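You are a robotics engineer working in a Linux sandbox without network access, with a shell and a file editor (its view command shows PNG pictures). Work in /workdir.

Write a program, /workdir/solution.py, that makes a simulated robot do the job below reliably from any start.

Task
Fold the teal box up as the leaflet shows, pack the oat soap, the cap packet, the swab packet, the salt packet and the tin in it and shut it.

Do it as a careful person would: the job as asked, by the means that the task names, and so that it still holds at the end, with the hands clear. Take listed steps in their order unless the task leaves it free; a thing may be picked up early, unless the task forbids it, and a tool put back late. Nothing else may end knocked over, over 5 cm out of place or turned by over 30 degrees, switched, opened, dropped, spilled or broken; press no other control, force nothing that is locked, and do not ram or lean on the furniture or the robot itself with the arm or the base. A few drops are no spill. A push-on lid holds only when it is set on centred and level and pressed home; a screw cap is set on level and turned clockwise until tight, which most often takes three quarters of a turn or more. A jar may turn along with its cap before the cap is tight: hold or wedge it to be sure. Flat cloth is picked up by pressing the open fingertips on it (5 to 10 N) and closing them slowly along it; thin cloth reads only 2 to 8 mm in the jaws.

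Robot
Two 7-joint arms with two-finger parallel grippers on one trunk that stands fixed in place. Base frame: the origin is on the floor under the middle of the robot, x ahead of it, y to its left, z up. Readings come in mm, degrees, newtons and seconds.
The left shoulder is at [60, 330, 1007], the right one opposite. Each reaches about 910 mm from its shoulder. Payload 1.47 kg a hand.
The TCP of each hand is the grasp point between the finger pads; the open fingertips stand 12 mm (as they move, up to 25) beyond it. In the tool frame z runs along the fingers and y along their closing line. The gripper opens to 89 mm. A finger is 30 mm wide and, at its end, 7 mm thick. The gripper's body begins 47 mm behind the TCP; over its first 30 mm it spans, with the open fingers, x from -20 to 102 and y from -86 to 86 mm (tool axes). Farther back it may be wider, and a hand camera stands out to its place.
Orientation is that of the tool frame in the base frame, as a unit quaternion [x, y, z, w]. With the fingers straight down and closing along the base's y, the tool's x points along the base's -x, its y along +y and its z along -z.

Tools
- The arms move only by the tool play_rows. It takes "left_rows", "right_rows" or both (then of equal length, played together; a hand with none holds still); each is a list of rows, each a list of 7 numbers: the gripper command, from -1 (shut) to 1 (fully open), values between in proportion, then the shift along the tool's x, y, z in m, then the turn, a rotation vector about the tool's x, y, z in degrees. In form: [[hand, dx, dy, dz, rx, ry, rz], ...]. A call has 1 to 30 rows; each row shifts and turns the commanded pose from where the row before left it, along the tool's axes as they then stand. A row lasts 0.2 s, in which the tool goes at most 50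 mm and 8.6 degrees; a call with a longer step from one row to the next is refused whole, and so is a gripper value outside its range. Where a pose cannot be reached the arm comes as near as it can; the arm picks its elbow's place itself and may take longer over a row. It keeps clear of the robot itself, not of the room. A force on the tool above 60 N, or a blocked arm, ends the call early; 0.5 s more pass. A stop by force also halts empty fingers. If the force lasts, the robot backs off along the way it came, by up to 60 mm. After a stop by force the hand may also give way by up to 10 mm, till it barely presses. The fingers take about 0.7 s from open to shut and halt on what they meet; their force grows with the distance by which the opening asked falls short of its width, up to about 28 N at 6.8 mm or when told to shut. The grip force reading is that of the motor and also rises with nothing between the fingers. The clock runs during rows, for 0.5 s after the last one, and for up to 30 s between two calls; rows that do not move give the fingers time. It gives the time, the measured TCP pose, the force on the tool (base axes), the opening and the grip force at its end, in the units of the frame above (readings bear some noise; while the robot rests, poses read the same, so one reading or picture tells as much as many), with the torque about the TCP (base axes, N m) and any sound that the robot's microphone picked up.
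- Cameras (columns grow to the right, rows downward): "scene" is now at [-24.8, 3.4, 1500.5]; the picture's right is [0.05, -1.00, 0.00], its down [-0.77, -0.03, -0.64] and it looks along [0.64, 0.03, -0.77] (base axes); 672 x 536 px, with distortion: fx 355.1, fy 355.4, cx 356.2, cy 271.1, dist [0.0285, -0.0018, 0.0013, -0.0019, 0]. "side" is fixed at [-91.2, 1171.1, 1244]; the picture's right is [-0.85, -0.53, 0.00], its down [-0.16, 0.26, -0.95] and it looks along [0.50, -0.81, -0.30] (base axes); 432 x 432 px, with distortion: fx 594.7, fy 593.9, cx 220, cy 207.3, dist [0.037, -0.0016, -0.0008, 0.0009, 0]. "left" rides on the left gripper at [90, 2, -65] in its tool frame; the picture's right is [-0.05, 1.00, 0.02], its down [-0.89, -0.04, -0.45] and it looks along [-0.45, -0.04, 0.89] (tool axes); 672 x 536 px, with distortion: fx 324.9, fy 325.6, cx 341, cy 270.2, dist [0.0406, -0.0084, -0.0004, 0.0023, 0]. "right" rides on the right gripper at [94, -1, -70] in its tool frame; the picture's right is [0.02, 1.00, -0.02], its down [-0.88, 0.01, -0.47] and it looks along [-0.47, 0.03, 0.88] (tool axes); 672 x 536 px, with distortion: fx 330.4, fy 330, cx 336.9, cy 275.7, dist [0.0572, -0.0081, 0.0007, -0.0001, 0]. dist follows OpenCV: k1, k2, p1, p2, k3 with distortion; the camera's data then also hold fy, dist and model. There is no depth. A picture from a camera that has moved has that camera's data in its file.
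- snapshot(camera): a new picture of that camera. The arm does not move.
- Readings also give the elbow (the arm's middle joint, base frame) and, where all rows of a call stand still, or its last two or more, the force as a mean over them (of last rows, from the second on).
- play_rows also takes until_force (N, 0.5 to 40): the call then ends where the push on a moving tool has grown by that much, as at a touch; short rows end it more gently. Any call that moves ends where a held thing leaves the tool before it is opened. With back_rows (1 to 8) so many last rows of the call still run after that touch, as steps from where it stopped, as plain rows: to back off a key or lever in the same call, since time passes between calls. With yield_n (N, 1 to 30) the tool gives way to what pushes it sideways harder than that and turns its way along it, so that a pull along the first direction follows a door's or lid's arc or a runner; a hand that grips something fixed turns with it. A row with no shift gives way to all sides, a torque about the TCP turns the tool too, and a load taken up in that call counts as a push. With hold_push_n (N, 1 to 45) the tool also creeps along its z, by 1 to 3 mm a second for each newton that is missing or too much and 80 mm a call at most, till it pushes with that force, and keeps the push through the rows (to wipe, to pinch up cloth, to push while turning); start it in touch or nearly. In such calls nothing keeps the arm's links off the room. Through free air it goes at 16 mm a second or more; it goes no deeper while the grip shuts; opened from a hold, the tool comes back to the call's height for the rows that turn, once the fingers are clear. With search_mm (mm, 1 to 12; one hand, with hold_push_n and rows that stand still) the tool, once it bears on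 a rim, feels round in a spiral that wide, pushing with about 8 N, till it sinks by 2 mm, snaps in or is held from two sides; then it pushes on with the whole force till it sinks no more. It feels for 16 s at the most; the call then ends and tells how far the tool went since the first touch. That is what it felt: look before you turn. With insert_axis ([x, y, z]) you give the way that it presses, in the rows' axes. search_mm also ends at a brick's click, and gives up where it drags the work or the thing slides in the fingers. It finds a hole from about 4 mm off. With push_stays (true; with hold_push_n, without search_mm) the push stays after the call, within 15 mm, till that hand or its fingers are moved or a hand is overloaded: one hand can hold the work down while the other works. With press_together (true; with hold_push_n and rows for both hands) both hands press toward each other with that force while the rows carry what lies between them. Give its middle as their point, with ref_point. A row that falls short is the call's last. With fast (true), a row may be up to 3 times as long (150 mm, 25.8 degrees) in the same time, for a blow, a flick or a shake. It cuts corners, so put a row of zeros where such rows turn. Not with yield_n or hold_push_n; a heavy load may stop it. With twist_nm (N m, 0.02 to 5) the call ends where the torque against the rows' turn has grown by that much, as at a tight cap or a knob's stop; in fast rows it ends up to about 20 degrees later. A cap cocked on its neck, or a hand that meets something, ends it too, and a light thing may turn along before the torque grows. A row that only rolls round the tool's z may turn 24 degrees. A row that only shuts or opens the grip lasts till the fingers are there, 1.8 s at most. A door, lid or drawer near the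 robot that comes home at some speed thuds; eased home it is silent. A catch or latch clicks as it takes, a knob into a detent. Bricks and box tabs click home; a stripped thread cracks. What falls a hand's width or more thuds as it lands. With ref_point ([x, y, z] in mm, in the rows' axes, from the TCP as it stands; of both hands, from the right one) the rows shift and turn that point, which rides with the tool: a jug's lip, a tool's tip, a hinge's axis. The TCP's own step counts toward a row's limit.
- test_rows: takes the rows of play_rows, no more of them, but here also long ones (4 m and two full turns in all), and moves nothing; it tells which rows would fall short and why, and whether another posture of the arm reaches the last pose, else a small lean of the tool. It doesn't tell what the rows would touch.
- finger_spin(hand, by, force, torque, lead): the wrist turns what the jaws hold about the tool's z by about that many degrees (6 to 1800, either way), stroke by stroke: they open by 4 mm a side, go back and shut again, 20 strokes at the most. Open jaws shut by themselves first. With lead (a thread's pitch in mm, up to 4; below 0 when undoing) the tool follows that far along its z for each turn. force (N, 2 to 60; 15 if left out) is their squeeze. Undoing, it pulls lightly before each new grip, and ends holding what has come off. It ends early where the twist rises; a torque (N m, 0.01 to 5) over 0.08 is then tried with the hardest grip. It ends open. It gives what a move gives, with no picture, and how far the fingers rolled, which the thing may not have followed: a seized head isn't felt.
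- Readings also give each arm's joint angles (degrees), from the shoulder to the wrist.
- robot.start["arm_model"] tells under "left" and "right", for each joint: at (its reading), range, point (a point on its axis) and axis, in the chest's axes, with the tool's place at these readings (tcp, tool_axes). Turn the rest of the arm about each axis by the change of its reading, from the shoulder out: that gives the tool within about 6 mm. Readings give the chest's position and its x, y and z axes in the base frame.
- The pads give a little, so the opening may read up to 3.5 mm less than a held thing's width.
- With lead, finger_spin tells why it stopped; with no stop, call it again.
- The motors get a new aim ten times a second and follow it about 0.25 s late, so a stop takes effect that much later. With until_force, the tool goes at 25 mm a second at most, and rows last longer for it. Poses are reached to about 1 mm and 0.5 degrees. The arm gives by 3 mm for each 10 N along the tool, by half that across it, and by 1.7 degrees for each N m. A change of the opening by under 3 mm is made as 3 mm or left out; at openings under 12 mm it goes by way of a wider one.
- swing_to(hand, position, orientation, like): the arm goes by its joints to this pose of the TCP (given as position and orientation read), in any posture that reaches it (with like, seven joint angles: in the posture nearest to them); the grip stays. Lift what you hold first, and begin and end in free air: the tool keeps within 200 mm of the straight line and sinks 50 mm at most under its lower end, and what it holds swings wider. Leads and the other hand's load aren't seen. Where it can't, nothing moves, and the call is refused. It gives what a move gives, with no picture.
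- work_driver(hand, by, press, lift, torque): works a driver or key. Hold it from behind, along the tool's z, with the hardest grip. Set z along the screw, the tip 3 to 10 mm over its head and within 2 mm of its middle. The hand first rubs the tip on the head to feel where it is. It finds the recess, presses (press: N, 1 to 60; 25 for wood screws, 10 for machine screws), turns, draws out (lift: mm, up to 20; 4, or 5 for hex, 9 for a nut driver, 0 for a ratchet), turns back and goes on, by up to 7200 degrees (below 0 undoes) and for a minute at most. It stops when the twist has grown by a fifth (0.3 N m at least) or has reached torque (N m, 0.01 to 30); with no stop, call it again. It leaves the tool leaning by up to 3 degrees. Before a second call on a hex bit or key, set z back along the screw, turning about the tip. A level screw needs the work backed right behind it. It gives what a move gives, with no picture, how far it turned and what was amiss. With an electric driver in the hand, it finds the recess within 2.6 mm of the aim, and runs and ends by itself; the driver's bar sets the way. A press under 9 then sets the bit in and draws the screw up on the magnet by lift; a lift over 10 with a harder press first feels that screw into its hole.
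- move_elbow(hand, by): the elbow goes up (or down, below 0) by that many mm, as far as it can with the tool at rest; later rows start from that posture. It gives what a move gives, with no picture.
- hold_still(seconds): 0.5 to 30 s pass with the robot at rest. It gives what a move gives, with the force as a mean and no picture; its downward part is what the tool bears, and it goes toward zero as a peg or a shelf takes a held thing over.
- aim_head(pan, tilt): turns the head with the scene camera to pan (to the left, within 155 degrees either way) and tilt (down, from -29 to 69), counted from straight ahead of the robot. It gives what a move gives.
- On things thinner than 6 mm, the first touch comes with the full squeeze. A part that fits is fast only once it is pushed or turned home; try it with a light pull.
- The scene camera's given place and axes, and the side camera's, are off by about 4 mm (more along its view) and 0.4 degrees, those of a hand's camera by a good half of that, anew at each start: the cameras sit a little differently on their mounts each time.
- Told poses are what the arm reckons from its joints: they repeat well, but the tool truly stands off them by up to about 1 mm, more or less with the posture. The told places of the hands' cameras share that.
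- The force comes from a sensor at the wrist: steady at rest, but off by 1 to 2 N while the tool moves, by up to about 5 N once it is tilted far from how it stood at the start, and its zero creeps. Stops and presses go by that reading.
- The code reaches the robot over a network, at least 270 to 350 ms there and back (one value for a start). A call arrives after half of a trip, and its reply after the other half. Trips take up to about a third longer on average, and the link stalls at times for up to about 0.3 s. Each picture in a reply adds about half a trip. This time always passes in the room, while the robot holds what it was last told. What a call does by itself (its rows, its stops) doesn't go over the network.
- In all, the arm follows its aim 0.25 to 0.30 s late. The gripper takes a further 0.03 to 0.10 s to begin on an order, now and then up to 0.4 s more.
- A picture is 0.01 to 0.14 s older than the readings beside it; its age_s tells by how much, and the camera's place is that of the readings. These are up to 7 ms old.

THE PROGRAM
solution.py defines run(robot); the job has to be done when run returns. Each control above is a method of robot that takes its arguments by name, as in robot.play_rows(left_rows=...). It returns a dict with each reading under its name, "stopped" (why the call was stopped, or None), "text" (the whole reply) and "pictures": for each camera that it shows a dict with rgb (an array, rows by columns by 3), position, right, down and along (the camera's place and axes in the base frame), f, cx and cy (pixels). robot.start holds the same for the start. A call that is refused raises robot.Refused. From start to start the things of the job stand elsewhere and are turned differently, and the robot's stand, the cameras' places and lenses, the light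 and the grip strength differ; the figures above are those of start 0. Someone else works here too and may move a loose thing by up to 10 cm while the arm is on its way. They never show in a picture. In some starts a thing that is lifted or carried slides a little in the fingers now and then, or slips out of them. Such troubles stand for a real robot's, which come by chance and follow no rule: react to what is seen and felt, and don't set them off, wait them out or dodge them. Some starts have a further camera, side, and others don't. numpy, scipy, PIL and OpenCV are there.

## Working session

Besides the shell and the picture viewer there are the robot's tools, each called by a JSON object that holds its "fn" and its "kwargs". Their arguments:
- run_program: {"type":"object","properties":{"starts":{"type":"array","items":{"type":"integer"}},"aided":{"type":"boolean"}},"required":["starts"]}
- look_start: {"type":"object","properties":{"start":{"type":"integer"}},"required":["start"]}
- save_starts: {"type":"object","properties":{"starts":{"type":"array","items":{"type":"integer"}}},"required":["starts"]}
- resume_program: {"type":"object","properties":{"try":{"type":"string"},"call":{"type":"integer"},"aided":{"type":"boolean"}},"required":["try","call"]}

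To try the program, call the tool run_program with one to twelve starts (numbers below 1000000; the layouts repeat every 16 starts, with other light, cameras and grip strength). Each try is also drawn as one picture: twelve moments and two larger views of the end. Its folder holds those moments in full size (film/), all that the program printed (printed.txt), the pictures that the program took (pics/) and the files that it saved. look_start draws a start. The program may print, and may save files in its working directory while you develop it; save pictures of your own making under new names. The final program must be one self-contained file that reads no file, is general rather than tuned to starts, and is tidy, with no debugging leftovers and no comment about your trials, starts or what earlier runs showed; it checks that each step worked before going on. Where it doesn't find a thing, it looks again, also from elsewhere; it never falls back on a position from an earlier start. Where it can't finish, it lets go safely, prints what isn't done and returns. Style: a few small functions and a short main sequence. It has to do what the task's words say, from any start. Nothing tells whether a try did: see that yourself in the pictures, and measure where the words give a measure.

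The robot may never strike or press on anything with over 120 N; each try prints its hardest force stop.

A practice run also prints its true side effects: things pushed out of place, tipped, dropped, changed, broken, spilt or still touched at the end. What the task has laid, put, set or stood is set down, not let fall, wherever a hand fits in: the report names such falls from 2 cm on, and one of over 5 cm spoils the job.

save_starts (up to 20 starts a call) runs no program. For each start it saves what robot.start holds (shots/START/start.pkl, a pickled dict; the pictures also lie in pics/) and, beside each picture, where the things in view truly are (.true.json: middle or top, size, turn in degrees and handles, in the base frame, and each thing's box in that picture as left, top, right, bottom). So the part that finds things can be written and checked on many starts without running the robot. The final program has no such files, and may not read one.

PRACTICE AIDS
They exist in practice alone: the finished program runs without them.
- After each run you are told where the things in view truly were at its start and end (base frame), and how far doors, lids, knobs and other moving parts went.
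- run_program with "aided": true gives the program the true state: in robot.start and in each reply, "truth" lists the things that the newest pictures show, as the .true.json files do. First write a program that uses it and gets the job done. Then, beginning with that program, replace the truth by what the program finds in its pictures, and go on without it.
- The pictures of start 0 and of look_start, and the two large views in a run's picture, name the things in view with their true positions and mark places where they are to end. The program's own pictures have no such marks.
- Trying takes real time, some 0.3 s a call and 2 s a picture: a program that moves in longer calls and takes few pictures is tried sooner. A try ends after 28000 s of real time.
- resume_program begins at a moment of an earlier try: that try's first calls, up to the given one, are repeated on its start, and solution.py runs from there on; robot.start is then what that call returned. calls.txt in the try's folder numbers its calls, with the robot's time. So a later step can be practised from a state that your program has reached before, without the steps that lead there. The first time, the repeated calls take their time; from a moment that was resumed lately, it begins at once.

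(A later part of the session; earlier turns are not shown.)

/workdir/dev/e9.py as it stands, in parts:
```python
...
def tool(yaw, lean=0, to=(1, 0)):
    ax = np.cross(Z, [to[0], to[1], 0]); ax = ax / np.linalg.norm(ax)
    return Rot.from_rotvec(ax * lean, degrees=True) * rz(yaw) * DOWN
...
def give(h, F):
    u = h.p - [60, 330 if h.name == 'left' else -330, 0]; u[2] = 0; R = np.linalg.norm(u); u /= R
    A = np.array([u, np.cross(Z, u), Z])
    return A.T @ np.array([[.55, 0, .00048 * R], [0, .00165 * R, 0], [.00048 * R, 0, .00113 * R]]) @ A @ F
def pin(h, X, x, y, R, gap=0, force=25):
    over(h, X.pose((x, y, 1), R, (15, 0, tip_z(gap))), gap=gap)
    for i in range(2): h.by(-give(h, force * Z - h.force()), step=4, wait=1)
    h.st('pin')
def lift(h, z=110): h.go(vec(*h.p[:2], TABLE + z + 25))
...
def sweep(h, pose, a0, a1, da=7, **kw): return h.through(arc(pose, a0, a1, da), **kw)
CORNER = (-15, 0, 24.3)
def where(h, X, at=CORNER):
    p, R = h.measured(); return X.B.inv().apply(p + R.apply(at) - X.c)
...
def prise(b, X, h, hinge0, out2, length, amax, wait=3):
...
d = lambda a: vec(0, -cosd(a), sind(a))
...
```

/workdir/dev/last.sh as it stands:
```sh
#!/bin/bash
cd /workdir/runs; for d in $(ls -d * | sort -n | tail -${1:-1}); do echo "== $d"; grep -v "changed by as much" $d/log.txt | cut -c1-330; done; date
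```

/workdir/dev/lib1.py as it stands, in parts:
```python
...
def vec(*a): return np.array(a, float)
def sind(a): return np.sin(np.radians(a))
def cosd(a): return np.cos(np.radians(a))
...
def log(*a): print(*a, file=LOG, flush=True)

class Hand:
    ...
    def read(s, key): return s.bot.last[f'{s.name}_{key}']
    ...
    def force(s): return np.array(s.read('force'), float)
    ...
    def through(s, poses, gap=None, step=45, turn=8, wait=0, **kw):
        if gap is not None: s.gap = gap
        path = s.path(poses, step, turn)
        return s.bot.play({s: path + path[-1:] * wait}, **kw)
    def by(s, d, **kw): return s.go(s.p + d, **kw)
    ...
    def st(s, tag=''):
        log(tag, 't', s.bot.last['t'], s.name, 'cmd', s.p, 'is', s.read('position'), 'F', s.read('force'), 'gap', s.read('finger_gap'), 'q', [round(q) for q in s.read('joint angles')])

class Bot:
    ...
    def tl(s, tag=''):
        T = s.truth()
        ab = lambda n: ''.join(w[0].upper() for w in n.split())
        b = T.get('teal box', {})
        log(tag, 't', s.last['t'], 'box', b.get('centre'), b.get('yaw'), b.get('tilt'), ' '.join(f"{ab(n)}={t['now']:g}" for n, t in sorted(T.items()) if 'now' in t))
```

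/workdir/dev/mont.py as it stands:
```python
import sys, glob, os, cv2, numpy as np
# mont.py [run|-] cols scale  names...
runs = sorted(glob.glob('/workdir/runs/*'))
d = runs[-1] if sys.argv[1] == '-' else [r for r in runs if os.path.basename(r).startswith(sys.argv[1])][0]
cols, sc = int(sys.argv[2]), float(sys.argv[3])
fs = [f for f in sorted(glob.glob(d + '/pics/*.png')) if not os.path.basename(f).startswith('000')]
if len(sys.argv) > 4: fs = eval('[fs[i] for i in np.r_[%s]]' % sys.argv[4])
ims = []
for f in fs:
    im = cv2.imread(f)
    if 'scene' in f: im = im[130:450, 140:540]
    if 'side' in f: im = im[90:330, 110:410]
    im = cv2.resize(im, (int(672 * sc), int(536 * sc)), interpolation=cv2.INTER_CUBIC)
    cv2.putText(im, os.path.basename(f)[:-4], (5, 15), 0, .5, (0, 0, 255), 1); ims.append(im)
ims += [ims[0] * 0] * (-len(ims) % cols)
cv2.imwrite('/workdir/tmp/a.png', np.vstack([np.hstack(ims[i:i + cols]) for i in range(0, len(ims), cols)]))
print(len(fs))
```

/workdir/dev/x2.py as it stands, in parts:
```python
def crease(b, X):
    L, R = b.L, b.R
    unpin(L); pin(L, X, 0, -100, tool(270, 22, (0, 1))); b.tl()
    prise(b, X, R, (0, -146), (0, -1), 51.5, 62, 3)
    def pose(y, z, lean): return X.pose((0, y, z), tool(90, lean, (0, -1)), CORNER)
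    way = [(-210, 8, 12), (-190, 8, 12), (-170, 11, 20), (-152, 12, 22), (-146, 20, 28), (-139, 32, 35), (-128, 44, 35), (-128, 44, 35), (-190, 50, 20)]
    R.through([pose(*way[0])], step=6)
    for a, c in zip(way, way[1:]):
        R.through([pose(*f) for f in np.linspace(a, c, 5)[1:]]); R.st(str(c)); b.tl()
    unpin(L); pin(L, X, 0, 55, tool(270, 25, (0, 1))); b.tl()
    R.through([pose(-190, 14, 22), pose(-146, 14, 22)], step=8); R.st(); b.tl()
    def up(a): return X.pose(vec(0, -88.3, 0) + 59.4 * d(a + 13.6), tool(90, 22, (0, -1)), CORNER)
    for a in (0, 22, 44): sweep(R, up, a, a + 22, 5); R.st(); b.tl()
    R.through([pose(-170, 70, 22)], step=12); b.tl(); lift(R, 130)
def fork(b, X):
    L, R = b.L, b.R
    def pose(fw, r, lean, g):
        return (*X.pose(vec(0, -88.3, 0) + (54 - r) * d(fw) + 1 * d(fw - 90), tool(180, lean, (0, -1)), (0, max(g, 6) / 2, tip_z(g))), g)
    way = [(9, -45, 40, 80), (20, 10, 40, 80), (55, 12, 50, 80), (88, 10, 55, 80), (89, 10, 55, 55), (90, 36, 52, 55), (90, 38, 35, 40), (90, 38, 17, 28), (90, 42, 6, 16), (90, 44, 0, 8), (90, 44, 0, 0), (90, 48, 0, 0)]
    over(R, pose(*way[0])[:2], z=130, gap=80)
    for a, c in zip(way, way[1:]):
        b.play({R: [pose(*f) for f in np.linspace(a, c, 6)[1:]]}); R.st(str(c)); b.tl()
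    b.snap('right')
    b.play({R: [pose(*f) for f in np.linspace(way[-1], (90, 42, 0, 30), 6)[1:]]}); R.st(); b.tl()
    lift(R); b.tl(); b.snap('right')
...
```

{"fn": "resume_program", "kwargs": {"try": "027_start12", "call": 71, "aided": true}}

```text
start 12: the program ran to its end; ended at 290 s after 46 calls; force stops 0; side effects: guest box is still touched; picture: runs/037_start12/film.png
truly, at the start (base frame, mm): teal box middle [436.0, -2.0, 747.0], turned 2.0 degrees; oat soap middle [665.0, -271.0, 756.0], turned 60.0 degrees; teal box inside top [436.0, -1.0, 748.0], turned 2.0 degrees; cap packet middle [547.0, 392.0, 755.0], turned 48.0 degrees; swab packet middle [532.0, -316.0, 755.0], turned 29.0 degrees; salt packet middle [751.0, -38.0, 755.0], turned 144.0 degrees; tin middle [474.0, 375.0, 755.0], turned 161.0 degrees; teal box inner wall middle [440.0, -175.0, 747.0], turned to -0.0 degrees (shut 90.0, open 0.0); teal box right front ear middle [549.0, -113.0, 747.0], turned to -0.0 degrees (shut 90.0, open 0.0); teal box wall top middle [440.0, -146.0, 747.0], turned to -0.0 degrees (shut 90.0, open 0.0); teal box front wall middle [439.0, -116.0, 747.0], turned to -0.0 degrees (shut 90.0, open 0.0); teal box lid middle [430.0, 222.0, 747.0], turned to 0.0 degrees (shut 90.0, open 0.0); teal box back wall middle [433.0, 112.0, 747.0], turned to -0.0 degrees (shut 90.0, open 0.0); teal box left lid wing middle [328.0, 224.0, 747.0], turned to 0.0 degrees (shut 90.0, open 0.0); teal box right lid wing middle [531.0, 229.0, 747.0], turned to 0.0 degrees (shut 90.0, open 0.0); teal box right side middle [546.0, 1.0, 747.0], turned to -0.0 degrees (shut 90.0, open 0.0)
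truly, at the end (base frame, mm): teal box middle [480.0, -8.0, 747.0], turned -1.0 degrees; oat soap middle [665.0, -271.0, 756.0], turned 60.0 degrees; teal box inside top [480.0, -6.0, 748.0], turned -1.0 degrees; cap packet middle [547.0, 392.0, 755.0], turned 48.0 degrees; swab packet middle [532.0, -316.0, 755.0], turned 29.0 degrees; salt packet middle [751.0, -38.0, 755.0], turned 144.0 degrees; tin middle [474.0, 375.0, 755.0], turned 161.0 degrees; teal box right back ear middle [537.0, 76.0, 774.0], turned to 89.5 degrees (shut 90.0, open 0.0); teal box left back ear middle [427.0, 79.0, 774.0], turned to 88.7 degrees (shut 90.0, open 0.0); teal box back wall middle [482.0, 107.0, 747.0], turned to 0.0 degrees (shut 90.0, open 0.0); teal box inner wall middle [479.0, -105.0, 805.0], turned to 72.8 degrees (shut 90.0, open 0.0); teal box right side middle [564.0, -9.0, 774.0], turned to 88.4 degrees (shut 90.0, open 0.0); teal box left side middle [396.0, -6.0, 774.0], turned to 89.7 degrees (shut 90.0, open 0.0); teal box wall top middle [478.0, -129.0, 792.0], turned to 29.6 degrees (shut 90.0, open 0.0); teal box front wall middle [478.0, -112.0, 768.0], turned to 51.8 degrees (shut 90.0, open 0.0); teal box right front ear middle [534.0, -94.0, 774.0], turned to 88.7 degrees (shut 90.0, open 0.0)
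truly, parts that move: teal box inner wall turns from 90 (shut) to 0 (open) degrees: -0 at the start, -0 to 125.9 on the way, 72.8 at the end; teal box right front ear turns from 90 (shut) to 0 (open) degrees: -0 at the start, -0 to 90 on the way, 88.7 at the end; teal box wall top turns from 90 (shut) to 0 (open) degrees: -0 at the start, -0 to 54.8 on the way, 29.6 at the end; teal box front wall turns from 90 (shut) to 0 (open) degrees: -0 at the start, -0 to 90.5 on the way, 51.8 at the end; teal box lid turns from 90 (shut) to 0 (open) degrees: 0 at the start, 0 to 0 on the way, 0 at the end; teal box back wall turns from 90 (shut) to 0 (open) degrees: -0 at the start, -0 to -0 on the way, 0 at the end; teal box left lid wing turns from 90 (shut) to 0 (open) degrees: 0 at the start, 0 to 0 on the way, 0 at the end; teal box right lid wing turns from 90 (shut) to 0 (open) degrees: 0 at the start, 0 to 0 on the way, 0 at the end
```

```bash
cd /workdir && dev/last.sh | sed 's/ q .*//; s/ [LR]BE=[0-9.]*//g; s/box .* BW=0//' ; python3 dev/mont.py - 2 1
```

```text
== 037_start12
pin t 210.2 left cmd [ 473.4 -105.8  755.9] is [479.9, -112.0, 775.4] F [-1.2, 1.3, 24.9] gap 0.0
 t 210.2 box [481.0, -9.0, 747.0] -1.0 0 FW=0 IW=-0 LFE=88.1 LS=90.1 RFE=88.6 RS=88.4 WT=0
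  engage [-0.8 -2.6 -1.4] [-0.2 -6.4  3.1]
  engage [-0.8 -2.5 -1.5] [ -1.3 -11.3   6.8]
70 t 219.2 right cmd [ 476.9 -190.7  813.6] is [477.7, -193.9, 817.3] F [-1.3, -6.4, 8.4] gap 0.0
 t 219.2 box [481.0, -8.0, 747.0] -1.0 0 FW=-0 IW=52.2 LFE=88.1 LS=90.1 RFE=88.6 RS=88.4 WT=8.5
let go t 221.6 box [481.0, -8.0, 747.0] -1.0 0 FW=0 IW=23.3 LFE=88.1 LS=90.1 RFE=88.6 RS=88.4 WT=-0
(-190, 8, 12) t 224.6 right cmd [ 478.3 -216.7  775.7] is [477.8, -219.6, 777.1] F [-0.2, -4.8, 1.7] gap 0.0
 t 224.6 box [481.0, -8.0, 747.0] -1.0 0 FW=0 IW=24.2 LFE=88.1 LS=90.1 RFE=88.6 RS=88.4 WT=0.1
(-170, 11, 20) t 226.3 right cmd [ 478.6 -199.4  775.7] is [478.2, -199.5, 776.4] F [-0.4, -1.1, 0.3] gap 0.0
 t 226.3 box [481.0, -8.0, 747.0] -1.0 0 FW=0 IW=42.9 LFE=88.1 LS=90.1 RFE=88.6 RS=88.3 WT=8.2
(-152, 12, 22) t 227.9 right cmd [ 478.9 -182.   775.9] is [478.6, -182.7, 776.7] F [0.1, -2.8, 0.8] gap 0.0
 t 227.9 box [481.0, -8.0, 747.0] -1.0 0 FW=0 IW=56.7 LFE=88.1 LS=90.1 RFE=88.6 RS=88.3 WT=12.4
(-146, 20, 28) t 229.6 right cmd [ 479.  -177.6  781.4] is [478.1, -178.7, 781.5] F [0.1, -3.0, -0.1] gap 0.0
 t 229.6 box [481.0, -8.0, 747.0] -1.0 0 FW=0 IW=57.1 LFE=88.1 LS=90.1 RFE=88.6 RS=88.3 WT=33.1
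(-139, 32, 35) t 231.3 right cmd [ 479.1 -172.2  790.3] is [478.2, -172.8, 790.7] F [0.2, -2.0, -0.1] gap 0.0
 t 231.3 box [481.0, -8.0, 747.0] -1.0 0 FW=0 IW=64 LFE=88.1 LS=90.1 RFE=88.6 RS=88.3 WT=39.8
(-128, 44, 35) t 232.9 right cmd [ 479.3 -161.2  802.3] is [478.7, -161.4, 803.2] F [-0.3, -1.2, 0.2] gap 0.0
 t 232.9 box [481.0, -8.0, 747.0] -1.0 0 FW=0 IW=72.5 LFE=88.1 LS=90.1 RFE=88.6 RS=88.3 WT=41.5
(-128, 44, 35) t 234.6 right cmd [ 479.3 -161.2  802.3] is [478.8, -161.7, 803.3] F [-0.3, -0.8, 1.0] gap 0.0
 t 234.6 box [481.0, -8.0, 747.0] -1.0 0 FW=0 IW=72.5 LFE=88.1 LS=90.1 RFE=88.6 RS=88.3 WT=41.1
(-190, 50, 20) t 236.3 right cmd [ 478.3 -219.4  814.7] is [478.6, -219.8, 816.3] F [0.1, 0.1, 0.1] gap 0.0
 t 236.3 box [481.0, -8.0, 747.0] -1.0 0 FW=0 IW=38.1 LFE=88.1 LS=90.1 RFE=88.6 RS=88.3 WT=20.1
pin t 245.8 left cmd [476.9  47.3 761. ] is [483.4, 45.0, 775.6] F [-0.7, -0.1, 25.5] gap 0.0
 t 245.8  FW=0 IW=38.1 LS=90.1 RFE=88.6 RS=88.3 WT=20.1
 t 248.9 right cmd [ 479.1 -176.   777.9] is [478.5, -177.7, 779.1] F [-0.6, -2.9, 1.1] gap 0.0
 t 248.9  FW=-0 IW=57.4 LFE=88.1 RFE=88.6 RS=88.3 WT=30.7
 t 251.0 right cmd [ 479.2 -166.6  798.5] is [478.3, -167.1, 800.0] F [0.9, -1.9, -0.2] gap 0.0
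 t 251.0  FW=21.3 IW=56.6 LFE=88.1 RFE=88.6 RS=88.3 WT=32.7
 t 253.1 right cmd [ 479.5 -150.1  814.1] is [479.0, -150.7, 816.0] F [0.2, -1.5, 0.4] gap 0.0
 t 253.1  FW=41.9 IW=55.6 LFE=88.1 RFE=88.6 RS=88.3 WT=32.4
 t 255.2 right cmd [ 479.9 -129.   822.3] is [479.5, -129.3, 824.8] F [0.4, -1.3, 0.9] gap 0.0
 t 255.2  FW=61.3 IW=56.6 LFE=88.3 RFE=88.6 RS=88.3 WT=32.6
 t 257.2  FW=27.5 IW=38.4 LS=89.8 RFE=88.6 RS=88.3 WT=20.4
=== done crease 258.5
(20, 10, 40, 80) t 265.0 right cmd [ 480.1 -115.9  798.3] is [479.3, -115.8, 800.5] F [0.3, 0.0, 0.0] gap 80.0
 t 265.0  FW=28 IW=38.4 LFE=88.1 RFE=88.6 RS=88.3 WT=20.4
(55, 12, 50, 80) t 267.0 right cmd [ 480.3 -105.9  821.1] is [479.4, -106.3, 823.4] F [0.7, -1.1, -0.5] gap 80.4
 t 267.0  FW=55.5 IW=38.3 LFE=88.1 RFE=88.6 RS=88.3 WT=20.4
(88, 10, 55, 80) t 268.9 right cmd [480.6 -87.1 832.3] is [479.7, -87.1, 834.3] F [0.9, -0.9, -0.4] gap 80.0
 t 268.9  FW=87.1 IW=38.3 LFE=89.5 RFE=89.4 RS=88.3 WT=20.4
(89, 10, 55, 55) t 270.8 right cmd [480.4 -98.8 825.7] is [479.6, -99.2, 828.2] F [0.3, -0.9, 1.0] gap 55.6
 t 270.8  FW=87.4 IW=38.3 LFE=89.5 RFE=89.4 RS=88.3 WT=20.4
(90, 36, 52, 55) t 272.9 right cmd [480.4 -96.2 799.8] is [479.4, -96.3, 801.9] F [1.2, -0.2, 1.3] gap 55.6
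 t 272.9  FW=86.9 IW=54.3 LFE=89.5 RFE=89.4 RS=88.3 WT=29.1
(90, 38, 35, 40) t 274.7 right cmd [480.5 -93.4 793.8] is [479.5, -93.2, 796.3] F [-0.7, -0.8, 2.2] gap 38.4
 t 274.7  FW=90.4 IW=78.6 LFE=90 RFE=90 RS=88.3 WT=41.9
(90, 38, 17, 28) t 277.2 right cmd [480.6 -90.1 790.5] is [479.9, -90.2, 792.6] F [-0.5, 0.4, 1.4] gap 28.0
 t 277.2  FW=88 IW=102.1 LFE=89.5 RFE=89.5 RS=88.3 WT=42.3
(90, 42, 6, 16) t 279.1 right cmd [480.5 -90.9 784.7] is [480.1, -91.1, 787.7] F [0.0, -0.1, 2.5] gap 14.8
 t 279.1  FW=90.1 IW=125.9 LFE=89.7 RFE=89.7 RS=88.4 WT=40
(90, 44, 0, 8) t 280.9 right cmd [480.5 -92.3 781.9] is [480.0, -92.5, 785.5] F [-0.6, -0.8, 4.3] gap 6.8
 t 280.9  FW=90.5 IW=125.9 LFE=90 RFE=90 RS=88.4 WT=52.7
(90, 44, 0, 0) t 283.4 right cmd [480.5 -93.3 781.3] is [479.9, -92.7, 785.3] F [-0.4, -0.6, 4.7] gap 6.4
 t 283.4  FW=90.4 IW=124.8 LFE=90 RFE=90 RS=88.5 WT=54.8
(90, 48, 0, 0) t 285.3 right cmd [480.5 -93.3 777.3] is [480.0, -92.7, 785.3] F [-4.9, -2.2, 14.4] gap 6.4
 t 285.3  FW=90.4 IW=124.7 LFE=90 RFE=90 RS=88.5 WT=54.8
 t 287.6 right cmd [480.7 -81.3 783.3] is [480.2, -81.9, 785.4] F [0.2, -0.4, 0.8] gap 29.6
 t 287.6  FW=88.7 IW=107.9 LFE=89.6 RFE=89.5 RS=88.4 WT=42.6
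 t 289.1  FW=51.8 IW=72.8 LS=89.7 RFE=88.7 RS=88.4 WT=29.6
=== done fork 289.1
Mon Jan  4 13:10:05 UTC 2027
2
```

```bash
cd /workdir && python3 - <<'EOF'
s=open('dev/x2.py').read()
s=s.replace("pin(L, X, 0, -100, tool(270, 22, (0, 1)))","pin(L, X, 15, -103, tool(180, 15, (0, 1)))")
s=s.replace("way = [(-210, 8, 12), (-190, 8, 12), (-170, 11, 20), (-152, 12, 22), (-146, 20, 28), (-139, 32, 35), (-128, 44, 35), (-128, 44, 35), (-190, 50, 20)]",
"pol = lambda a, r: (-142.3 - r * cosd(a), r * sind(a), 20)\n    way = [(-210, 11, 20), (-190, 11, 20), (-170, 11, 20), pol(52, 14), pol(70, 14), pol(90, 14.5), pol(110, 15), pol(130, 16), pol(130, 16), (-175, 20, 20)]")
s=s.replace("R.through([pose(-190, 14, 22), pose(-146, 14, 22)], step=8)","R.through([pose(-170, 14, 22), pose(-143, 14, 22)], step=8)").replace("59.4 * d(a + 13.6)","56.5 * d(a + 14.3)").replace("for a in (0, 22, 44): sweep(R, up, a, a + 22, 5)","for a in (0, 20, 40): sweep(R, up, a, a + 20, 5)")
open('dev/x2.py','w').write(s)
EOF
cat dev/lib1.py dev/e9.py dev/x2.py > solution.py
```

```text
(no output)
```

{"fn": "resume_program", "kwargs": {"try": "027_start12", "call": 71, "aided": true}}

```text
start 12: the program ran to its end; ended at 296 s after 47 calls; force stops 0; side effects: guest box is still touched; picture: runs/038_start12/film.png
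truly, at the start (base frame, mm): teal box middle [436.0, -2.0, 747.0], turned 2.0 degrees; oat soap middle [665.0, -271.0, 756.0], turned 60.0 degrees; teal box inside top [436.0, -1.0, 748.0], turned 2.0 degrees; cap packet middle [547.0, 392.0, 755.0], turned 48.0 degrees; swab packet middle [532.0, -316.0, 755.0], turned 29.0 degrees; salt packet middle [751.0, -38.0, 755.0], turned 144.0 degrees; tin middle [474.0, 375.0, 755.0], turned 161.0 degrees; teal box inner wall middle [440.0, -175.0, 747.0], turned to -0.0 degrees (shut 90.0, open 0.0); teal box right front ear middle [549.0, -113.0, 747.0], turned to -0.0 degrees (shut 90.0, open 0.0); teal box wall top middle [440.0, -146.0, 747.0], turned to -0.0 degrees (shut 90.0, open 0.0); teal box front wall middle [439.0, -116.0, 747.0], turned to -0.0 degrees (shut 90.0, open 0.0); teal box lid middle [430.0, 222.0, 747.0], turned to 0.0 degrees (shut 90.0, open 0.0); teal box back wall middle [433.0, 112.0, 747.0], turned to -0.0 degrees (shut 90.0, open 0.0); teal box left lid wing middle [328.0, 224.0, 747.0], turned to 0.0 degrees (shut 90.0, open 0.0); teal box right lid wing middle [531.0, 229.0, 747.0], turned to 0.0 degrees (shut 90.0, open 0.0); teal box right side middle [546.0, 1.0, 747.0], turned to -0.0 degrees (shut 90.0, open 0.0)
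truly, at the end (base frame, mm): teal box middle [481.0, -7.0, 747.0], turned -1.0 degrees; oat soap middle [665.0, -271.0, 756.0], turned 60.0 degrees; teal box inside top [481.0, -5.0, 748.0], turned -1.0 degrees; cap packet middle [547.0, 392.0, 755.0], turned 48.0 degrees; swab packet middle [532.0, -316.0, 755.0], turned 29.0 degrees; salt packet middle [751.0, -38.0, 755.0], turned 144.0 degrees; tin middle [474.0, 375.0, 755.0], turned 161.0 degrees; teal box right back ear middle [538.0, 78.0, 775.0], turned to 89.5 degrees (shut 90.0, open 0.0); teal box left back ear middle [426.0, 79.0, 774.0], turned to 88.8 degrees (shut 90.0, open 0.0); teal box back wall middle [482.0, 108.0, 747.0], turned to 0.0 degrees (shut 90.0, open 0.0); teal box right side middle [565.0, -7.0, 774.0], turned to 87.5 degrees (shut 90.0, open 0.0); teal box left side middle [397.0, -6.0, 774.0], turned to 89.0 degrees (shut 90.0, open 0.0); teal box left front ear middle [425.0, -92.0, 774.0], turned to 88.1 degrees (shut 90.0, open 0.0); teal box right front ear middle [535.0, -93.0, 775.0], turned to 88.7 degrees (shut 90.0, open 0.0); teal box inner wall middle [479.0, -144.0, 778.0], turned to 38.7 degrees (shut 90.0, open 0.0); teal box front wall middle [480.0, -121.0, 747.0], turned to 0.6 degrees (shut 90.0, open 0.0)
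truly, parts that move: teal box inner wall turns from 90 (shut) to 0 (open) degrees: -0 at the start, -0 to 71.8 on the way, 38.7 at the end; teal box right front ear turns from 90 (shut) to 0 (open) degrees: -0 at the start, -0 to 91.9 on the way, 88.7 at the end; teal box wall top turns from 90 (shut) to 0 (open) degrees: -0 at the start, -0 to 110.6 on the way, 107.9 at the end; teal box front wall turns from 90 (shut) to 0 (open) degrees: -0 at the start, -0 to 10 on the way, 0.6 at the end; teal box lid turns from 90 (shut) to 0 (open) degrees: 0 at the start, 0 to 0 on the way, 0 at the end; teal box back wall turns from 90 (shut) to 0 (open) degrees: -0 at the start, -0 to -0 on the way, 0 at the end; teal box left lid wing turns from 90 (shut) to 0 (open) degrees: 0 at the start, 0 to 0 on the way, 0 at the end; teal box right lid wing turns from 90 (shut) to 0 (open) degrees: 0 at the start, 0 to 0 on the way, 0 at the end
```

```bash
cd /workdir && dev/last.sh | sed 's/ q .*//; s/ [LR]BE=[0-9.]*//g; s/box .* BW=0//' ; python3 dev/mont.py - 2 1
```

```text
== 038_start12
pin t 212.1 left cmd [474.4 -97.  750.8] is [480.1, -104.2, 771.1] F [-1.1, 1.2, 25.3] gap 0.0
 t 212.1 box [481.0, -8.0, 747.0] -1.0 0 FW=0 IW=0 LFE=88.1 LS=90.1 RFE=88.6 RS=88.4 WT=0
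  engage [-1.2 -2.4 -1.5] [-0.2 -5.2  2.9]
  engage [-1.2 -2.3 -1.4] [  0.9 -10.4   5.5]
70 t 221.1 right cmd [ 477.6 -189.7  813.4] is [477.7, -193.7, 817.0] F [-3.0, -6.8, 9.0] gap 0.0
 t 221.1 box [480.0, -8.0, 747.0] 0.0 0 FW=-0 IW=52.5 LFE=88.1 LS=90.1 RFE=88.6 RS=88.4 WT=7.9
let go t 223.6 box [480.0, -8.0, 747.0] 0.0 0 FW=0 IW=23.5 LFE=88.1 LS=90.1 RFE=88.6 RS=88.4 WT=-0
(-190, 11, 20) t 226.9 right cmd [ 478.3 -219.4  775.7] is [477.8, -220.1, 776.1] F [0.2, -1.0, 0.2] gap 0.0
 t 226.9 box [480.0, -8.0, 747.0] 0.0 0 FW=0 IW=24.8 LFE=88.1 LS=90.1 RFE=88.6 RS=88.4 WT=0.9
(-170, 11, 20) t 228.5 right cmd [ 478.6 -199.4  775.7] is [477.7, -199.6, 776.4] F [0.4, -0.8, 0.0] gap 0.0
 t 228.5 box [480.0, -8.0, 747.0] 0.0 0 FW=0 IW=42.6 LFE=88.1 LS=90.1 RFE=88.6 RS=88.3 WT=8.2
(np.float64(-150.91926065455922), np.float64(11.032150550494109), 20) t 230.2 right cmd [ 479.  -180.3  775.7] is [477.5, -180.7, 776.2] F [-0.1, -1.2, -0.6] gap 0.0
 t 230.2 box [480.0, -8.0, 747.0] 0.0 0 FW=0 IW=58.4 LFE=88.1 LS=90.1 RFE=88.6 RS=88.3 WT=12.7
(np.float64(-147.08828200655938), np.float64(13.155696691002717), 20) t 231.9 right cmd [ 479.  -176.5  777.9] is [478.2, -179.3, 777.6] F [0.5, -4.4, 0.1] gap 0.0
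 t 231.9 box [480.0, -8.0, 747.0] 0.0 0 FW=0 IW=59 LFE=88.1 LS=90.1 RFE=88.6 RS=88.3 WT=17.3
(np.float64(-142.3), np.float64(14.5), 20) t 233.6 right cmd [ 479.1 -171.7  779.2] is [478.3, -175.4, 779.1] F [-0.1, -5.0, -2.0] gap 0.0
 t 233.6 box [480.0, -8.0, 747.0] 0.0 0 FW=0 IW=61.4 LFE=88.1 LS=90.1 RFE=88.6 RS=88.3 WT=31
(np.float64(-137.16969785011497), np.float64(14.095389311788626), 20) t 235.2 right cmd [ 479.2 -166.6  778.8] is [478.2, -169.6, 779.4] F [-0.4, -5.1, -0.2] gap 0.0
 t 235.2 box [480.0, -8.0, 747.0] 0.0 0 FW=0 IW=64.7 LFE=88.1 LS=90.1 RFE=88.6 RS=88.3 WT=50
(np.float64(-132.01539824501538), np.float64(12.256711089903648), 20) t 236.9 right cmd [ 479.3 -161.4  777. ] is [478.5, -164.1, 778.5] F [-0.8, -5.0, 1.1] gap 0.0
 t 236.9 box [480.0, -8.0, 747.0] 0.0 0 FW=0 IW=64.5 LFE=88.1 LS=90.1 RFE=88.6 RS=88.3 WT=70.6
(np.float64(-132.01539824501538), np.float64(12.256711089903648), 20) t 238.6 right cmd [ 479.3 -161.4  777. ] is [478.5, -164.0, 778.5] F [-0.9, -4.8, 1.3] gap 0.0
 t 238.6 box [480.0, -8.0, 747.0] 0.0 0 FW=0 IW=63.5 LFE=88.1 LS=90.1 RFE=88.6 RS=88.3 WT=71.6
(-175, 20, 20) t 240.2 right cmd [ 478.6 -204.4  784.7] is [477.8, -204.7, 786.2] F [0.1, 0.2, 0.1] gap 0.0
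 t 240.2 box [480.0, -8.0, 747.0] 0.0 0 FW=0 IW=35.1 LFE=88.1 LS=90.1 RFE=88.6 RS=88.3 WT=36.8
pin t 251.4 left cmd [476.6  47.6 761.6] is [482.1, 44.6, 775.6] F [-0.8, -0.5, 26.0] gap 0.0
 t 251.4  FW=0 IW=35.1 LFE=88.1 LS=90.1 RS=88.3 WT=36.8
 t 253.5 right cmd [ 479.1 -173.   777.9] is [478.6, -173.6, 779.4] F [0.0, -2.3, 1.2] gap 0.0
 t 253.5  FW=-0 IW=44.9 LFE=88.1 RFE=88.6 RS=88.3 WT=51.3
 t 255.5 right cmd [ 479.2 -165.   795.8] is [478.0, -165.4, 797.0] F [0.3, -1.2, 0.0] gap 0.0
 t 255.5  FW=10 IW=45.7 LFE=88.1 RFE=88.6 RS=88.3 WT=55.7
 t 257.6 right cmd [ 479.5 -151.3  809.8] is [478.6, -150.9, 811.5] F [0.4, -0.7, 0.3] gap 0.0
 t 257.6  FW=8.4 IW=52.7 LFE=88.1 RFE=88.6 RS=88.3 WT=60.7
 t 259.7 right cmd [ 479.8 -133.6  818.3] is [479.2, -133.5, 819.8] F [0.1, -0.4, 0.7] gap 0.0
 t 259.7  FW=3.8 IW=56.8 LFE=88.1 RFE=88.6 RS=88.3 WT=63.3
 t 261.8  FW=0.3 IW=35.2 LFE=88.1 LS=90.1 RS=88.3 WT=36.8
=== done crease 263.0
(20, 10, 40, 80) t 269.4 right cmd [ 480.1 -115.9  798.3] is [479.2, -117.5, 800.3] F [0.6, -3.2, 1.6] gap 80.8
 t 269.4  FW=-0 IW=59.5 LFE=88.1 RFE=88.6 RS=88.3 WT=74.3
(55, 12, 50, 80) t 271.3 right cmd [ 480.3 -105.9  821.1] is [479.1, -106.0, 823.4] F [-0.3, -1.1, 0.7] gap 80.0
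 t 271.3  FW=4.6 IW=59.6 LFE=88.1 RFE=88.6 RS=88.3 WT=75.2
(88, 10, 55, 80) t 274.0 right cmd [480.6 -87.1 832.3] is [479.3, -87.5, 833.9] F [0.7, -0.9, 0.9] gap 80.0
 t 274.0  FW=3.5 IW=60.4 LFE=88.1 LS=90.1 RFE=88.6 RS=88.3
(89, 10, 55, 55) t 275.9 right cmd [480.4 -98.8 825.7] is [478.4, -99.1, 827.4] F [0.0, -0.1, 1.1] gap 55.2
 t 275.9  FW=-0 IW=61.3 LFE=88.1 RFE=88.6 RS=88.3 WT=77.4
(90, 36, 52, 55) t 278.6 right cmd [480.4 -96.2 799.8] is [479.3, -96.2, 801.4] F [-0.2, 0.1, 1.2] gap 55.2
 t 278.6  FW=-0 IW=71.8 LFE=88.8 RFE=88.8 RS=88.3 WT=97.2
(90, 38, 35, 40) t 280.5 right cmd [480.5 -93.4 793.8] is [479.8, -93.8, 795.7] F [0.0, -0.2, 1.0] gap 39.6
 t 280.5  FW=-0 IW=68.5 LFE=88.9 RFE=89 RS=88.2 WT=100.1
(90, 38, 17, 28) t 283.2 right cmd [480.6 -90.1 790.5] is [478.6, -90.8, 791.5] F [0.8, -0.3, 0.8] gap 28.4
 t 283.2  FW=-0 IW=66.6 LFE=88.8 RFE=88.8 RS=88.2 WT=100.9
(90, 42, 6, 16) t 285.0 right cmd [480.5 -90.9 784.7] is [479.1, -91.5, 785.9] F [-0.2, 0.6, 1.0] gap 16.4
 t 285.0  FW=-0 IW=67.1 LFE=89.6 RFE=89.6 RS=88 WT=103.5
(90, 44, 0, 8) t 286.9 right cmd [480.5 -92.3 781.9] is [478.6, -92.6, 783.1] F [-0.5, 0.1, 1.1] gap 8.8
 t 286.9  FW=-0 IW=66.6 LFE=90.3 RFE=90.2 RS=88 WT=106.1
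(90, 44, 0, 0) t 289.2 right cmd [480.5 -93.3 781.3] is [478.9, -94.0, 782.3] F [-0.3, 0.1, 0.8] gap 0.0
 t 289.2  FW=0.1 IW=65.5 LFE=90.7 RFE=90.7 RS=87.8 WT=107.8
(90, 48, 0, 0) t 291.1 right cmd [480.5 -93.3 777.3] is [478.6, -93.8, 778.8] F [0.4, 0.5, 1.1] gap 0.0
 t 291.1  FW=-0 IW=66.6 LFE=91.9 RFE=91.9 RS=87.8 WT=110.6
 t 293.5 right cmd [480.7 -81.3 783.3] is [478.6, -82.0, 784.7] F [0.3, -0.5, 0.7] gap 30.4
 t 293.5  FW=-0 IW=62.4 LFE=89.9 RFE=89.9 RS=87.5 WT=107.9
 t 295.7  FW=0.6 IW=38.7 LFE=88.1 LS=89 RFE=88.7 RS=87.5
=== done fork 295.7
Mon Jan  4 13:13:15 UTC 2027
2
```

```bash
cd /workdir && cp dev/x2.py dev/crease_pinned.py && python3 - <<'EOF'
s=open('dev/x2.py').read()
new='''def crease(b, X):
    L, R = b.L, b.R
    for i in range(2): L.by(-give(L, 35 * Z - L.force()), step=4, wait=1)
    Rt = prise(b, X, R, (0, -146), (0, -1), 51.5, 55, 3)
    def pose(y, z): return X.pose((0, y, z), Rt, CORNER)
    R.through([pose(-205, 1), pose(-150, 1)], step=8); R.st(); b.tl()
    R.through([pose(-148, -1.5)], step=8); R.st(); b.tl()
    for push in (8, 12):
        R.by(-give(R, X.B.apply([0, -push, 2]) - R.force()), step=3); R.st(); log(where(R, X)); b.tl()
    p0 = R.p + give(R, R.force())
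    def rub(a, F, r): return p0 + X.B.apply(r * d(a) - 59 * d(0)) - give(R, X.B.apply(F * d(a) - d(a + 90))), R.R
    way = [(0, 12, 59), (3, 16, 59), (6, 20, 58), (10, 20, 56), (15, 24, 55), (25, 24, 54), (45, 14, 54), (65, 8, 54)]
    for a, c in zip(way, way[1:]):
        R.through([rub(*f) for f in np.linspace(a, c, 5)[1:]]); R.st(str(c)); b.tl()
    R.through([X.pose(vec(0, -88.3, 0) + 75 * d(a), Rt, CORNER) for a in (65, 50, 35)], step=8); b.tl(); lift(R, 130)
'''
s=new+s[s.index('def fork'):]
open('dev/x2.py','w').write(s)
EOF
cat dev/lib1.py dev/e9.py dev/x2.py > solution.py
```

```text
(no output)
```

{"fn": "resume_program", "kwargs": {"try": "027_start12", "call": 71, "aided": true}}

```text
start 12: the program ran to its end; ended at 270 s after 37 calls; force stops 0; side effects: guest box is still touched; guest box inner is still touched; picture: runs/039_start12/film.png
truly, at the start (base frame, mm): teal box middle [436.0, -2.0, 747.0], turned 2.0 degrees; oat soap middle [665.0, -271.0, 756.0], turned 60.0 degrees; teal box inside top [436.0, -1.0, 748.0], turned 2.0 degrees; cap packet middle [547.0, 392.0, 755.0], turned 48.0 degrees; swab packet middle [532.0, -316.0, 755.0], turned 29.0 degrees; salt packet middle [751.0, -38.0, 755.0], turned 144.0 degrees; tin middle [474.0, 375.0, 755.0], turned 161.0 degrees; teal box inner wall middle [440.0, -175.0, 747.0], turned to -0.0 degrees (shut 90.0, open 0.0); teal box right front ear middle [549.0, -113.0, 747.0], turned to -0.0 degrees (shut 90.0, open 0.0); teal box wall top middle [440.0, -146.0, 747.0], turned to -0.0 degrees (shut 90.0, open 0.0); teal box front wall middle [439.0, -116.0, 747.0], turned to -0.0 degrees (shut 90.0, open 0.0); teal box lid middle [430.0, 222.0,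 747.0], turned to 0.0 degrees (shut 90.0, open 0.0); teal box back wall middle [433.0, 112.0, 747.0], turned to -0.0 degrees (shut 90.0, open 0.0); teal box left lid wing middle [328.0, 224.0, 747.0], turned to 0.0 degrees (shut 90.0, open 0.0); teal box right lid wing middle [531.0, 229.0, 747.0], turned to 0.0 degrees (shut 90.0, open 0.0); teal box right side middle [546.0, 1.0, 747.0], turned to -0.0 degrees (shut 90.0, open 0.0)
truly, at the end (base frame, mm): teal box middle [484.0, 11.0, 747.0], turned 0.0 degrees; oat soap middle [665.0, -271.0, 756.0], turned 60.0 degrees; teal box inside top [484.0, 12.0, 748.0], turned 0.0 degrees; cap packet middle [548.0, 399.0, 755.0], turned 54.0 degrees; salt packet middle [751.0, -38.0, 755.0], turned 144.0 degrees; tin middle [474.0, 388.0, 755.0], turned 161.0 degrees; teal box inner wall middle [484.0, -72.0, 827.0], turned to 40.7 degrees (shut 90.0, open 0.0); teal box left back ear middle [429.0, 97.0, 774.0], turned to 88.2 degrees (shut 90.0, open 0.0); teal box right back ear middle [540.0, 96.0, 775.0], turned to 89.0 degrees (shut 90.0, open 0.0); teal box back wall middle [485.0, 125.0, 747.0], turned to 0.2 degrees (shut 90.0, open 0.0); teal box front wall middle [484.0, -81.0, 773.0], turned to 79.2 degrees (shut 90.0, open 0.0); teal box left side middle [400.0, 12.0, 774.0], turned to 89.1 degrees (shut 90.0, open 0.0); teal box right side middle [569.0, 11.0, 774.0], turned to 87.7 degrees (shut 90.0, open 0.0); teal box left front ear middle [429.0, -74.0, 774.0], turned to 89.0 degrees (shut 90.0, open 0.0); teal box right front ear middle [539.0, -74.0, 775.0], turned to 88.7 degrees (shut 90.0, open 0.0); teal box lid middle [485.0, 236.0, 747.0], turned to -0.3 degrees (shut 90.0, open 0.0)
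truly, parts that move: teal box inner wall turns from 90 (shut) to 0 (open) degrees: -0 at the start, -40.2 to 79.4 on the way, 40.7 at the end; teal box right front ear turns from 90 (shut) to 0 (open) degrees: -0 at the start, -0 to 114 on the way, 88.7 at the end; teal box wall top turns from 90 (shut) to 0 (open) degrees: -0 at the start, -9.8 to 12.4 on the way, 2.3 at the end; teal box front wall turns from 90 (shut) to 0 (open) degrees: -0 at the start, -0.1 to 91 on the way, 79.2 at the end; teal box lid turns from 90 (shut) to 0 (open) degrees: 0 at the start, -0.3 to 0 on the way, -0.3 at the end; teal box back wall turns from 90 (shut) to 0 (open) degrees: -0 at the start, -0 to 0.5 on the way, 0.2 at the end; teal box left lid wing turns from 90 (shut) to 0 (open) degrees: 0 at the start, 0 to 0 on the way, 0 at the end; teal box right lid wing turns from 90 (shut) to 0 (open) degrees: 0 at the start, 0 to 0 on the way, 0 at the end
```

```bash
cd /workdir && dev/last.sh | sed 's/ q .*//; s/ [LR]BE=[0-9.]*//g; s/box .* BW=0//' ; python3 dev/mont.py - 2 1
```

```text
== 039_start12
  engage [-1.5 -2.7 -1.7] [ 0.  -5.9  3.1]
  engage [-1.5 -2.5 -1.6] [ -0.9 -10.2   6.4]
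  engage [-1.5 -2.3 -1.7] [  0.1 -11.3   4. ]
70 t 213.3 right cmd [ 476.9 -194.5  810.3] is [477.1, -199.4, 813.4] F [-1.8, -7.8, 7.7] gap 0.0
 t 213.3  FW=-0 IW=42.5 LFE=88.1 LS=90.1 RS=88.4 WT=10.3
let go t 215.8  FW=0.1 IW=18 LFE=88.1 LS=90.1 RS=88.4 WT=-0.2
 t 218.3 right cmd [ 479.1 -170.7  773.1] is [480.4, -196.4, 776.9] F [-1.0, -38.1, 13.4] gap 0.0
 t 218.3 .1 FW=-0 IW=21.3 LFE=87.9 LS=90 RS=88.3 WT=-0.7
 t 219.3 right cmd [ 480.6 -196.9  774.8] is [480.6, -196.9, 774.8] F [-0.5, -40.6, 12.5] gap 0.0
 t 219.3 .1 FW=-0 IW=19 LFE=87.9 LS=90 RS=88.3 WT=-0.9
 t 221.8 right cmd [ 484.2 -219.4  777.9] is [481.0, -197.5, 774.1] F [-2.6, -9.9, 2.9] gap 0.0
[   2.3 -176.9    2. ]
 t 221.8 .1 FW=-0 IW=17.8 LFE=87.9 LS=90 RS=88.3 WT=-0.3
 t 222.9 right cmd [ 482.9 -217.8  777.9] is [481.1, -197.4, 774.5] F [-1.3, -10.9, 3.2] gap 0.0
[   2.4 -176.9    2.4]
 t 222.9 .1 FW=-0 IW=18.3 LFE=87.9 LS=90 RS=88.3 WT=-0.2
(3, 16, 59) t 224.6 right cmd [ 482.8 -213.8  782.8] is [481.5, -195.1, 780.3] F [-3.4, -14.6, 5.7] gap 0.0
 t 224.6 .1 FW=-0 IW=24.7 LFE=87.9 LS=90 RS=88.3 WT=0
(6, 20, 58) t 226.2 right cmd [ 482.4 -209.8  785.4] is [481.3, -193.1, 784.2] F [-2.7, -17.6, 8.8] gap 0.0
 t 226.2 .1 FW=-0 IW=29.6 LFE=87.9 LS=90 RS=88.3 WT=0.1
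(10, 20, 56) t 227.9 right cmd [ 482.2 -207.5  788.4] is [481.2, -191.1, 787.6] F [-3.5, -17.5, 10.3] gap 0.0
 t 227.9 .1 FW=-0.1 IW=33.7 LFE=87.9 LS=90 RS=88.3 WT=0.3
(15, 24, 55) t 229.6 right cmd [ 481.5 -203.1  791.8] is [479.5, -176.0, 789.6] F [0.5, -2.0, 1.9] gap 0.0
 t 229.6 .2 FW=-0 IW=47.5 LFE=87.9 LS=90 RS=88.3 WT=12.4
(25, 24, 54) t 231.3 right cmd [ 480.8 -200.   798.3] is [479.1, -172.9, 795.8] F [1.1, -1.4, 0.5] gap 0.0
 t 231.3 .3 FW=4.1 IW=49 LFE=87.9 LS=90 RS=88.3 WT=12.3
(45, 14, 54) t 232.9 right cmd [ 481.4 -197.5  813. ] is [479.4, -171.0, 810.5] F [0.0, -0.6, -0.3] gap 0.0
 t 232.9 .4 FW=14.3 IW=42.6 LFE=87.9 LS=90 RS=88.3 WT=9.8
(65, 8, 54) t 234.6 right cmd [ 482.4 -186.5  824.5] is [480.1, -159.8, 822.6] F [0.5, -1.1, 0.3] gap 0.0
 t 234.6 .4 FW=21.5 IW=44.8 LFE=87.9 LS=90 RS=88.3 WT=10.7
 t 238.1 .4 FW=13.2 IW=79.4 LFE=87.9 LS=90 RS=88.3 WT=11.2
=== done crease 239.4
(20, 10, 40, 80) t 246.2 right cmd [ 480.1 -115.9  798.3] is [477.0, -102.8, 800.1] F [-4.8, -18.6, 8.2] gap 83.6
 t 246.2 .5 FW=25 IW=41.7 LFE=87.9 LS=90 RFE=88.4 WT=1.1
(55, 12, 50, 80) t 248.2 right cmd [ 480.3 -105.9  821.1] is [477.3, -80.3, 823.3] F [2.0, -2.3, 2.8] gap 80.4
 t 248.2 .4 FW=82.2 IW=-40.2 LFE=89.2 LS=89.6 RFE=89.1 WT=-9.8
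(88, 10, 55, 80) t 250.1 right cmd [480.6 -87.1 832.3] is [476.4, -67.6, 832.5] F [-0.9, -10.2, 2.7] gap 82.4
 t 250.1 .4 FW=90.5 IW=-6 LFE=92.7 LS=89.6 RFE=92.7 WT=0
(89, 10, 55, 55) t 251.9 right cmd [480.4 -98.8 825.7] is [476.6, -80.3, 825.8] F [-1.6, -11.8, 2.6] gap 56.4
 t 251.9 .4 FW=90.9 IW=-6 LFE=110.9 LS=89.3 RFE=111.2 WT=0
(90, 36, 52, 55) t 254.4 right cmd [480.4 -96.2 799.8] is [476.6, -76.3, 807.7] F [-6.0, -11.9, 19.8] gap 72.4
 t 254.4 .4 FW=91 IW=-2.4 LFE=114.1 LS=89.3 RFE=114 WT=0.8
(90, 38, 35, 40) t 256.3 right cmd [480.5 -93.4 793.8] is [476.8, -68.7, 801.7] F [-3.1, -4.4, 18.0] gap 77.6
 t 256.3 .4 FW=90.6 IW=24.8 LFE=96.7 LS=89.4 RFE=96.8 WT=0.8
(90, 38, 17, 28) t 258.2 right cmd [480.6 -90.1 790.5] is [476.9, -67.0, 796.8] F [-0.9, -7.1, 13.4] gap 75.6
 t 258.2 .4 FW=90.5 IW=43.6 LFE=94.2 LS=89.4 RFE=94.2 WT=3.6
(90, 42, 6, 16) t 260.1 right cmd [480.5 -90.9 784.7] is [476.9, -66.6, 790.7] F [-1.0, -6.4, 12.7] gap 76.8
 t 260.1 .5 FW=90.5 IW=59.7 LFE=94.2 LS=89.4 RFE=94.2 WT=4
(90, 44, 0, 8) t 262.0 right cmd [480.5 -92.3 781.9] is [476.8, -67.2, 788.3] F [-0.8, -4.6, 12.6] gap 76.4
 t 262.0 .5 FW=90.5 IW=67.1 LFE=94 LS=89.4 RFE=94 WT=3.9
(90, 44, 0, 0) t 263.9 right cmd [480.5 -93.3 781.3] is [476.7, -67.4, 787.2] F [-0.3, -3.9, 12.1] gap 77.2
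 t 263.9 .5 FW=90.5 IW=68 LFE=93.1 LS=89.4 RFE=93.1 WT=3.9
(90, 48, 0, 0) t 265.7 right cmd [480.5 -93.3 777.3] is [476.8, -67.2, 782.4] F [1.3, -4.0, 10.1] gap 80.8
 t 265.7 .5 FW=90.4 IW=73.4 LFE=90 LS=89.4 RFE=90 WT=3.4
 t 268.0 right cmd [480.7 -81.3 783.3] is [477.0, -65.3, 788.8] F [-4.3, -18.2, 14.3] gap 75.2
 t 268.0 .5 FW=91 IW=68.8 LFE=113.2 LS=89.1 RFE=113.3 WT=2.3
   !! stopped in row 3 (right hand): the held thing left the tool; the commanded pose is now the measured one
 t 269.8 .3 FW=79.5 IW=40.3 LFE=89 LS=89.1 RS=87.7 WT=2.3
=== done fork 269.8
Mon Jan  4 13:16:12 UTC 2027
2
```

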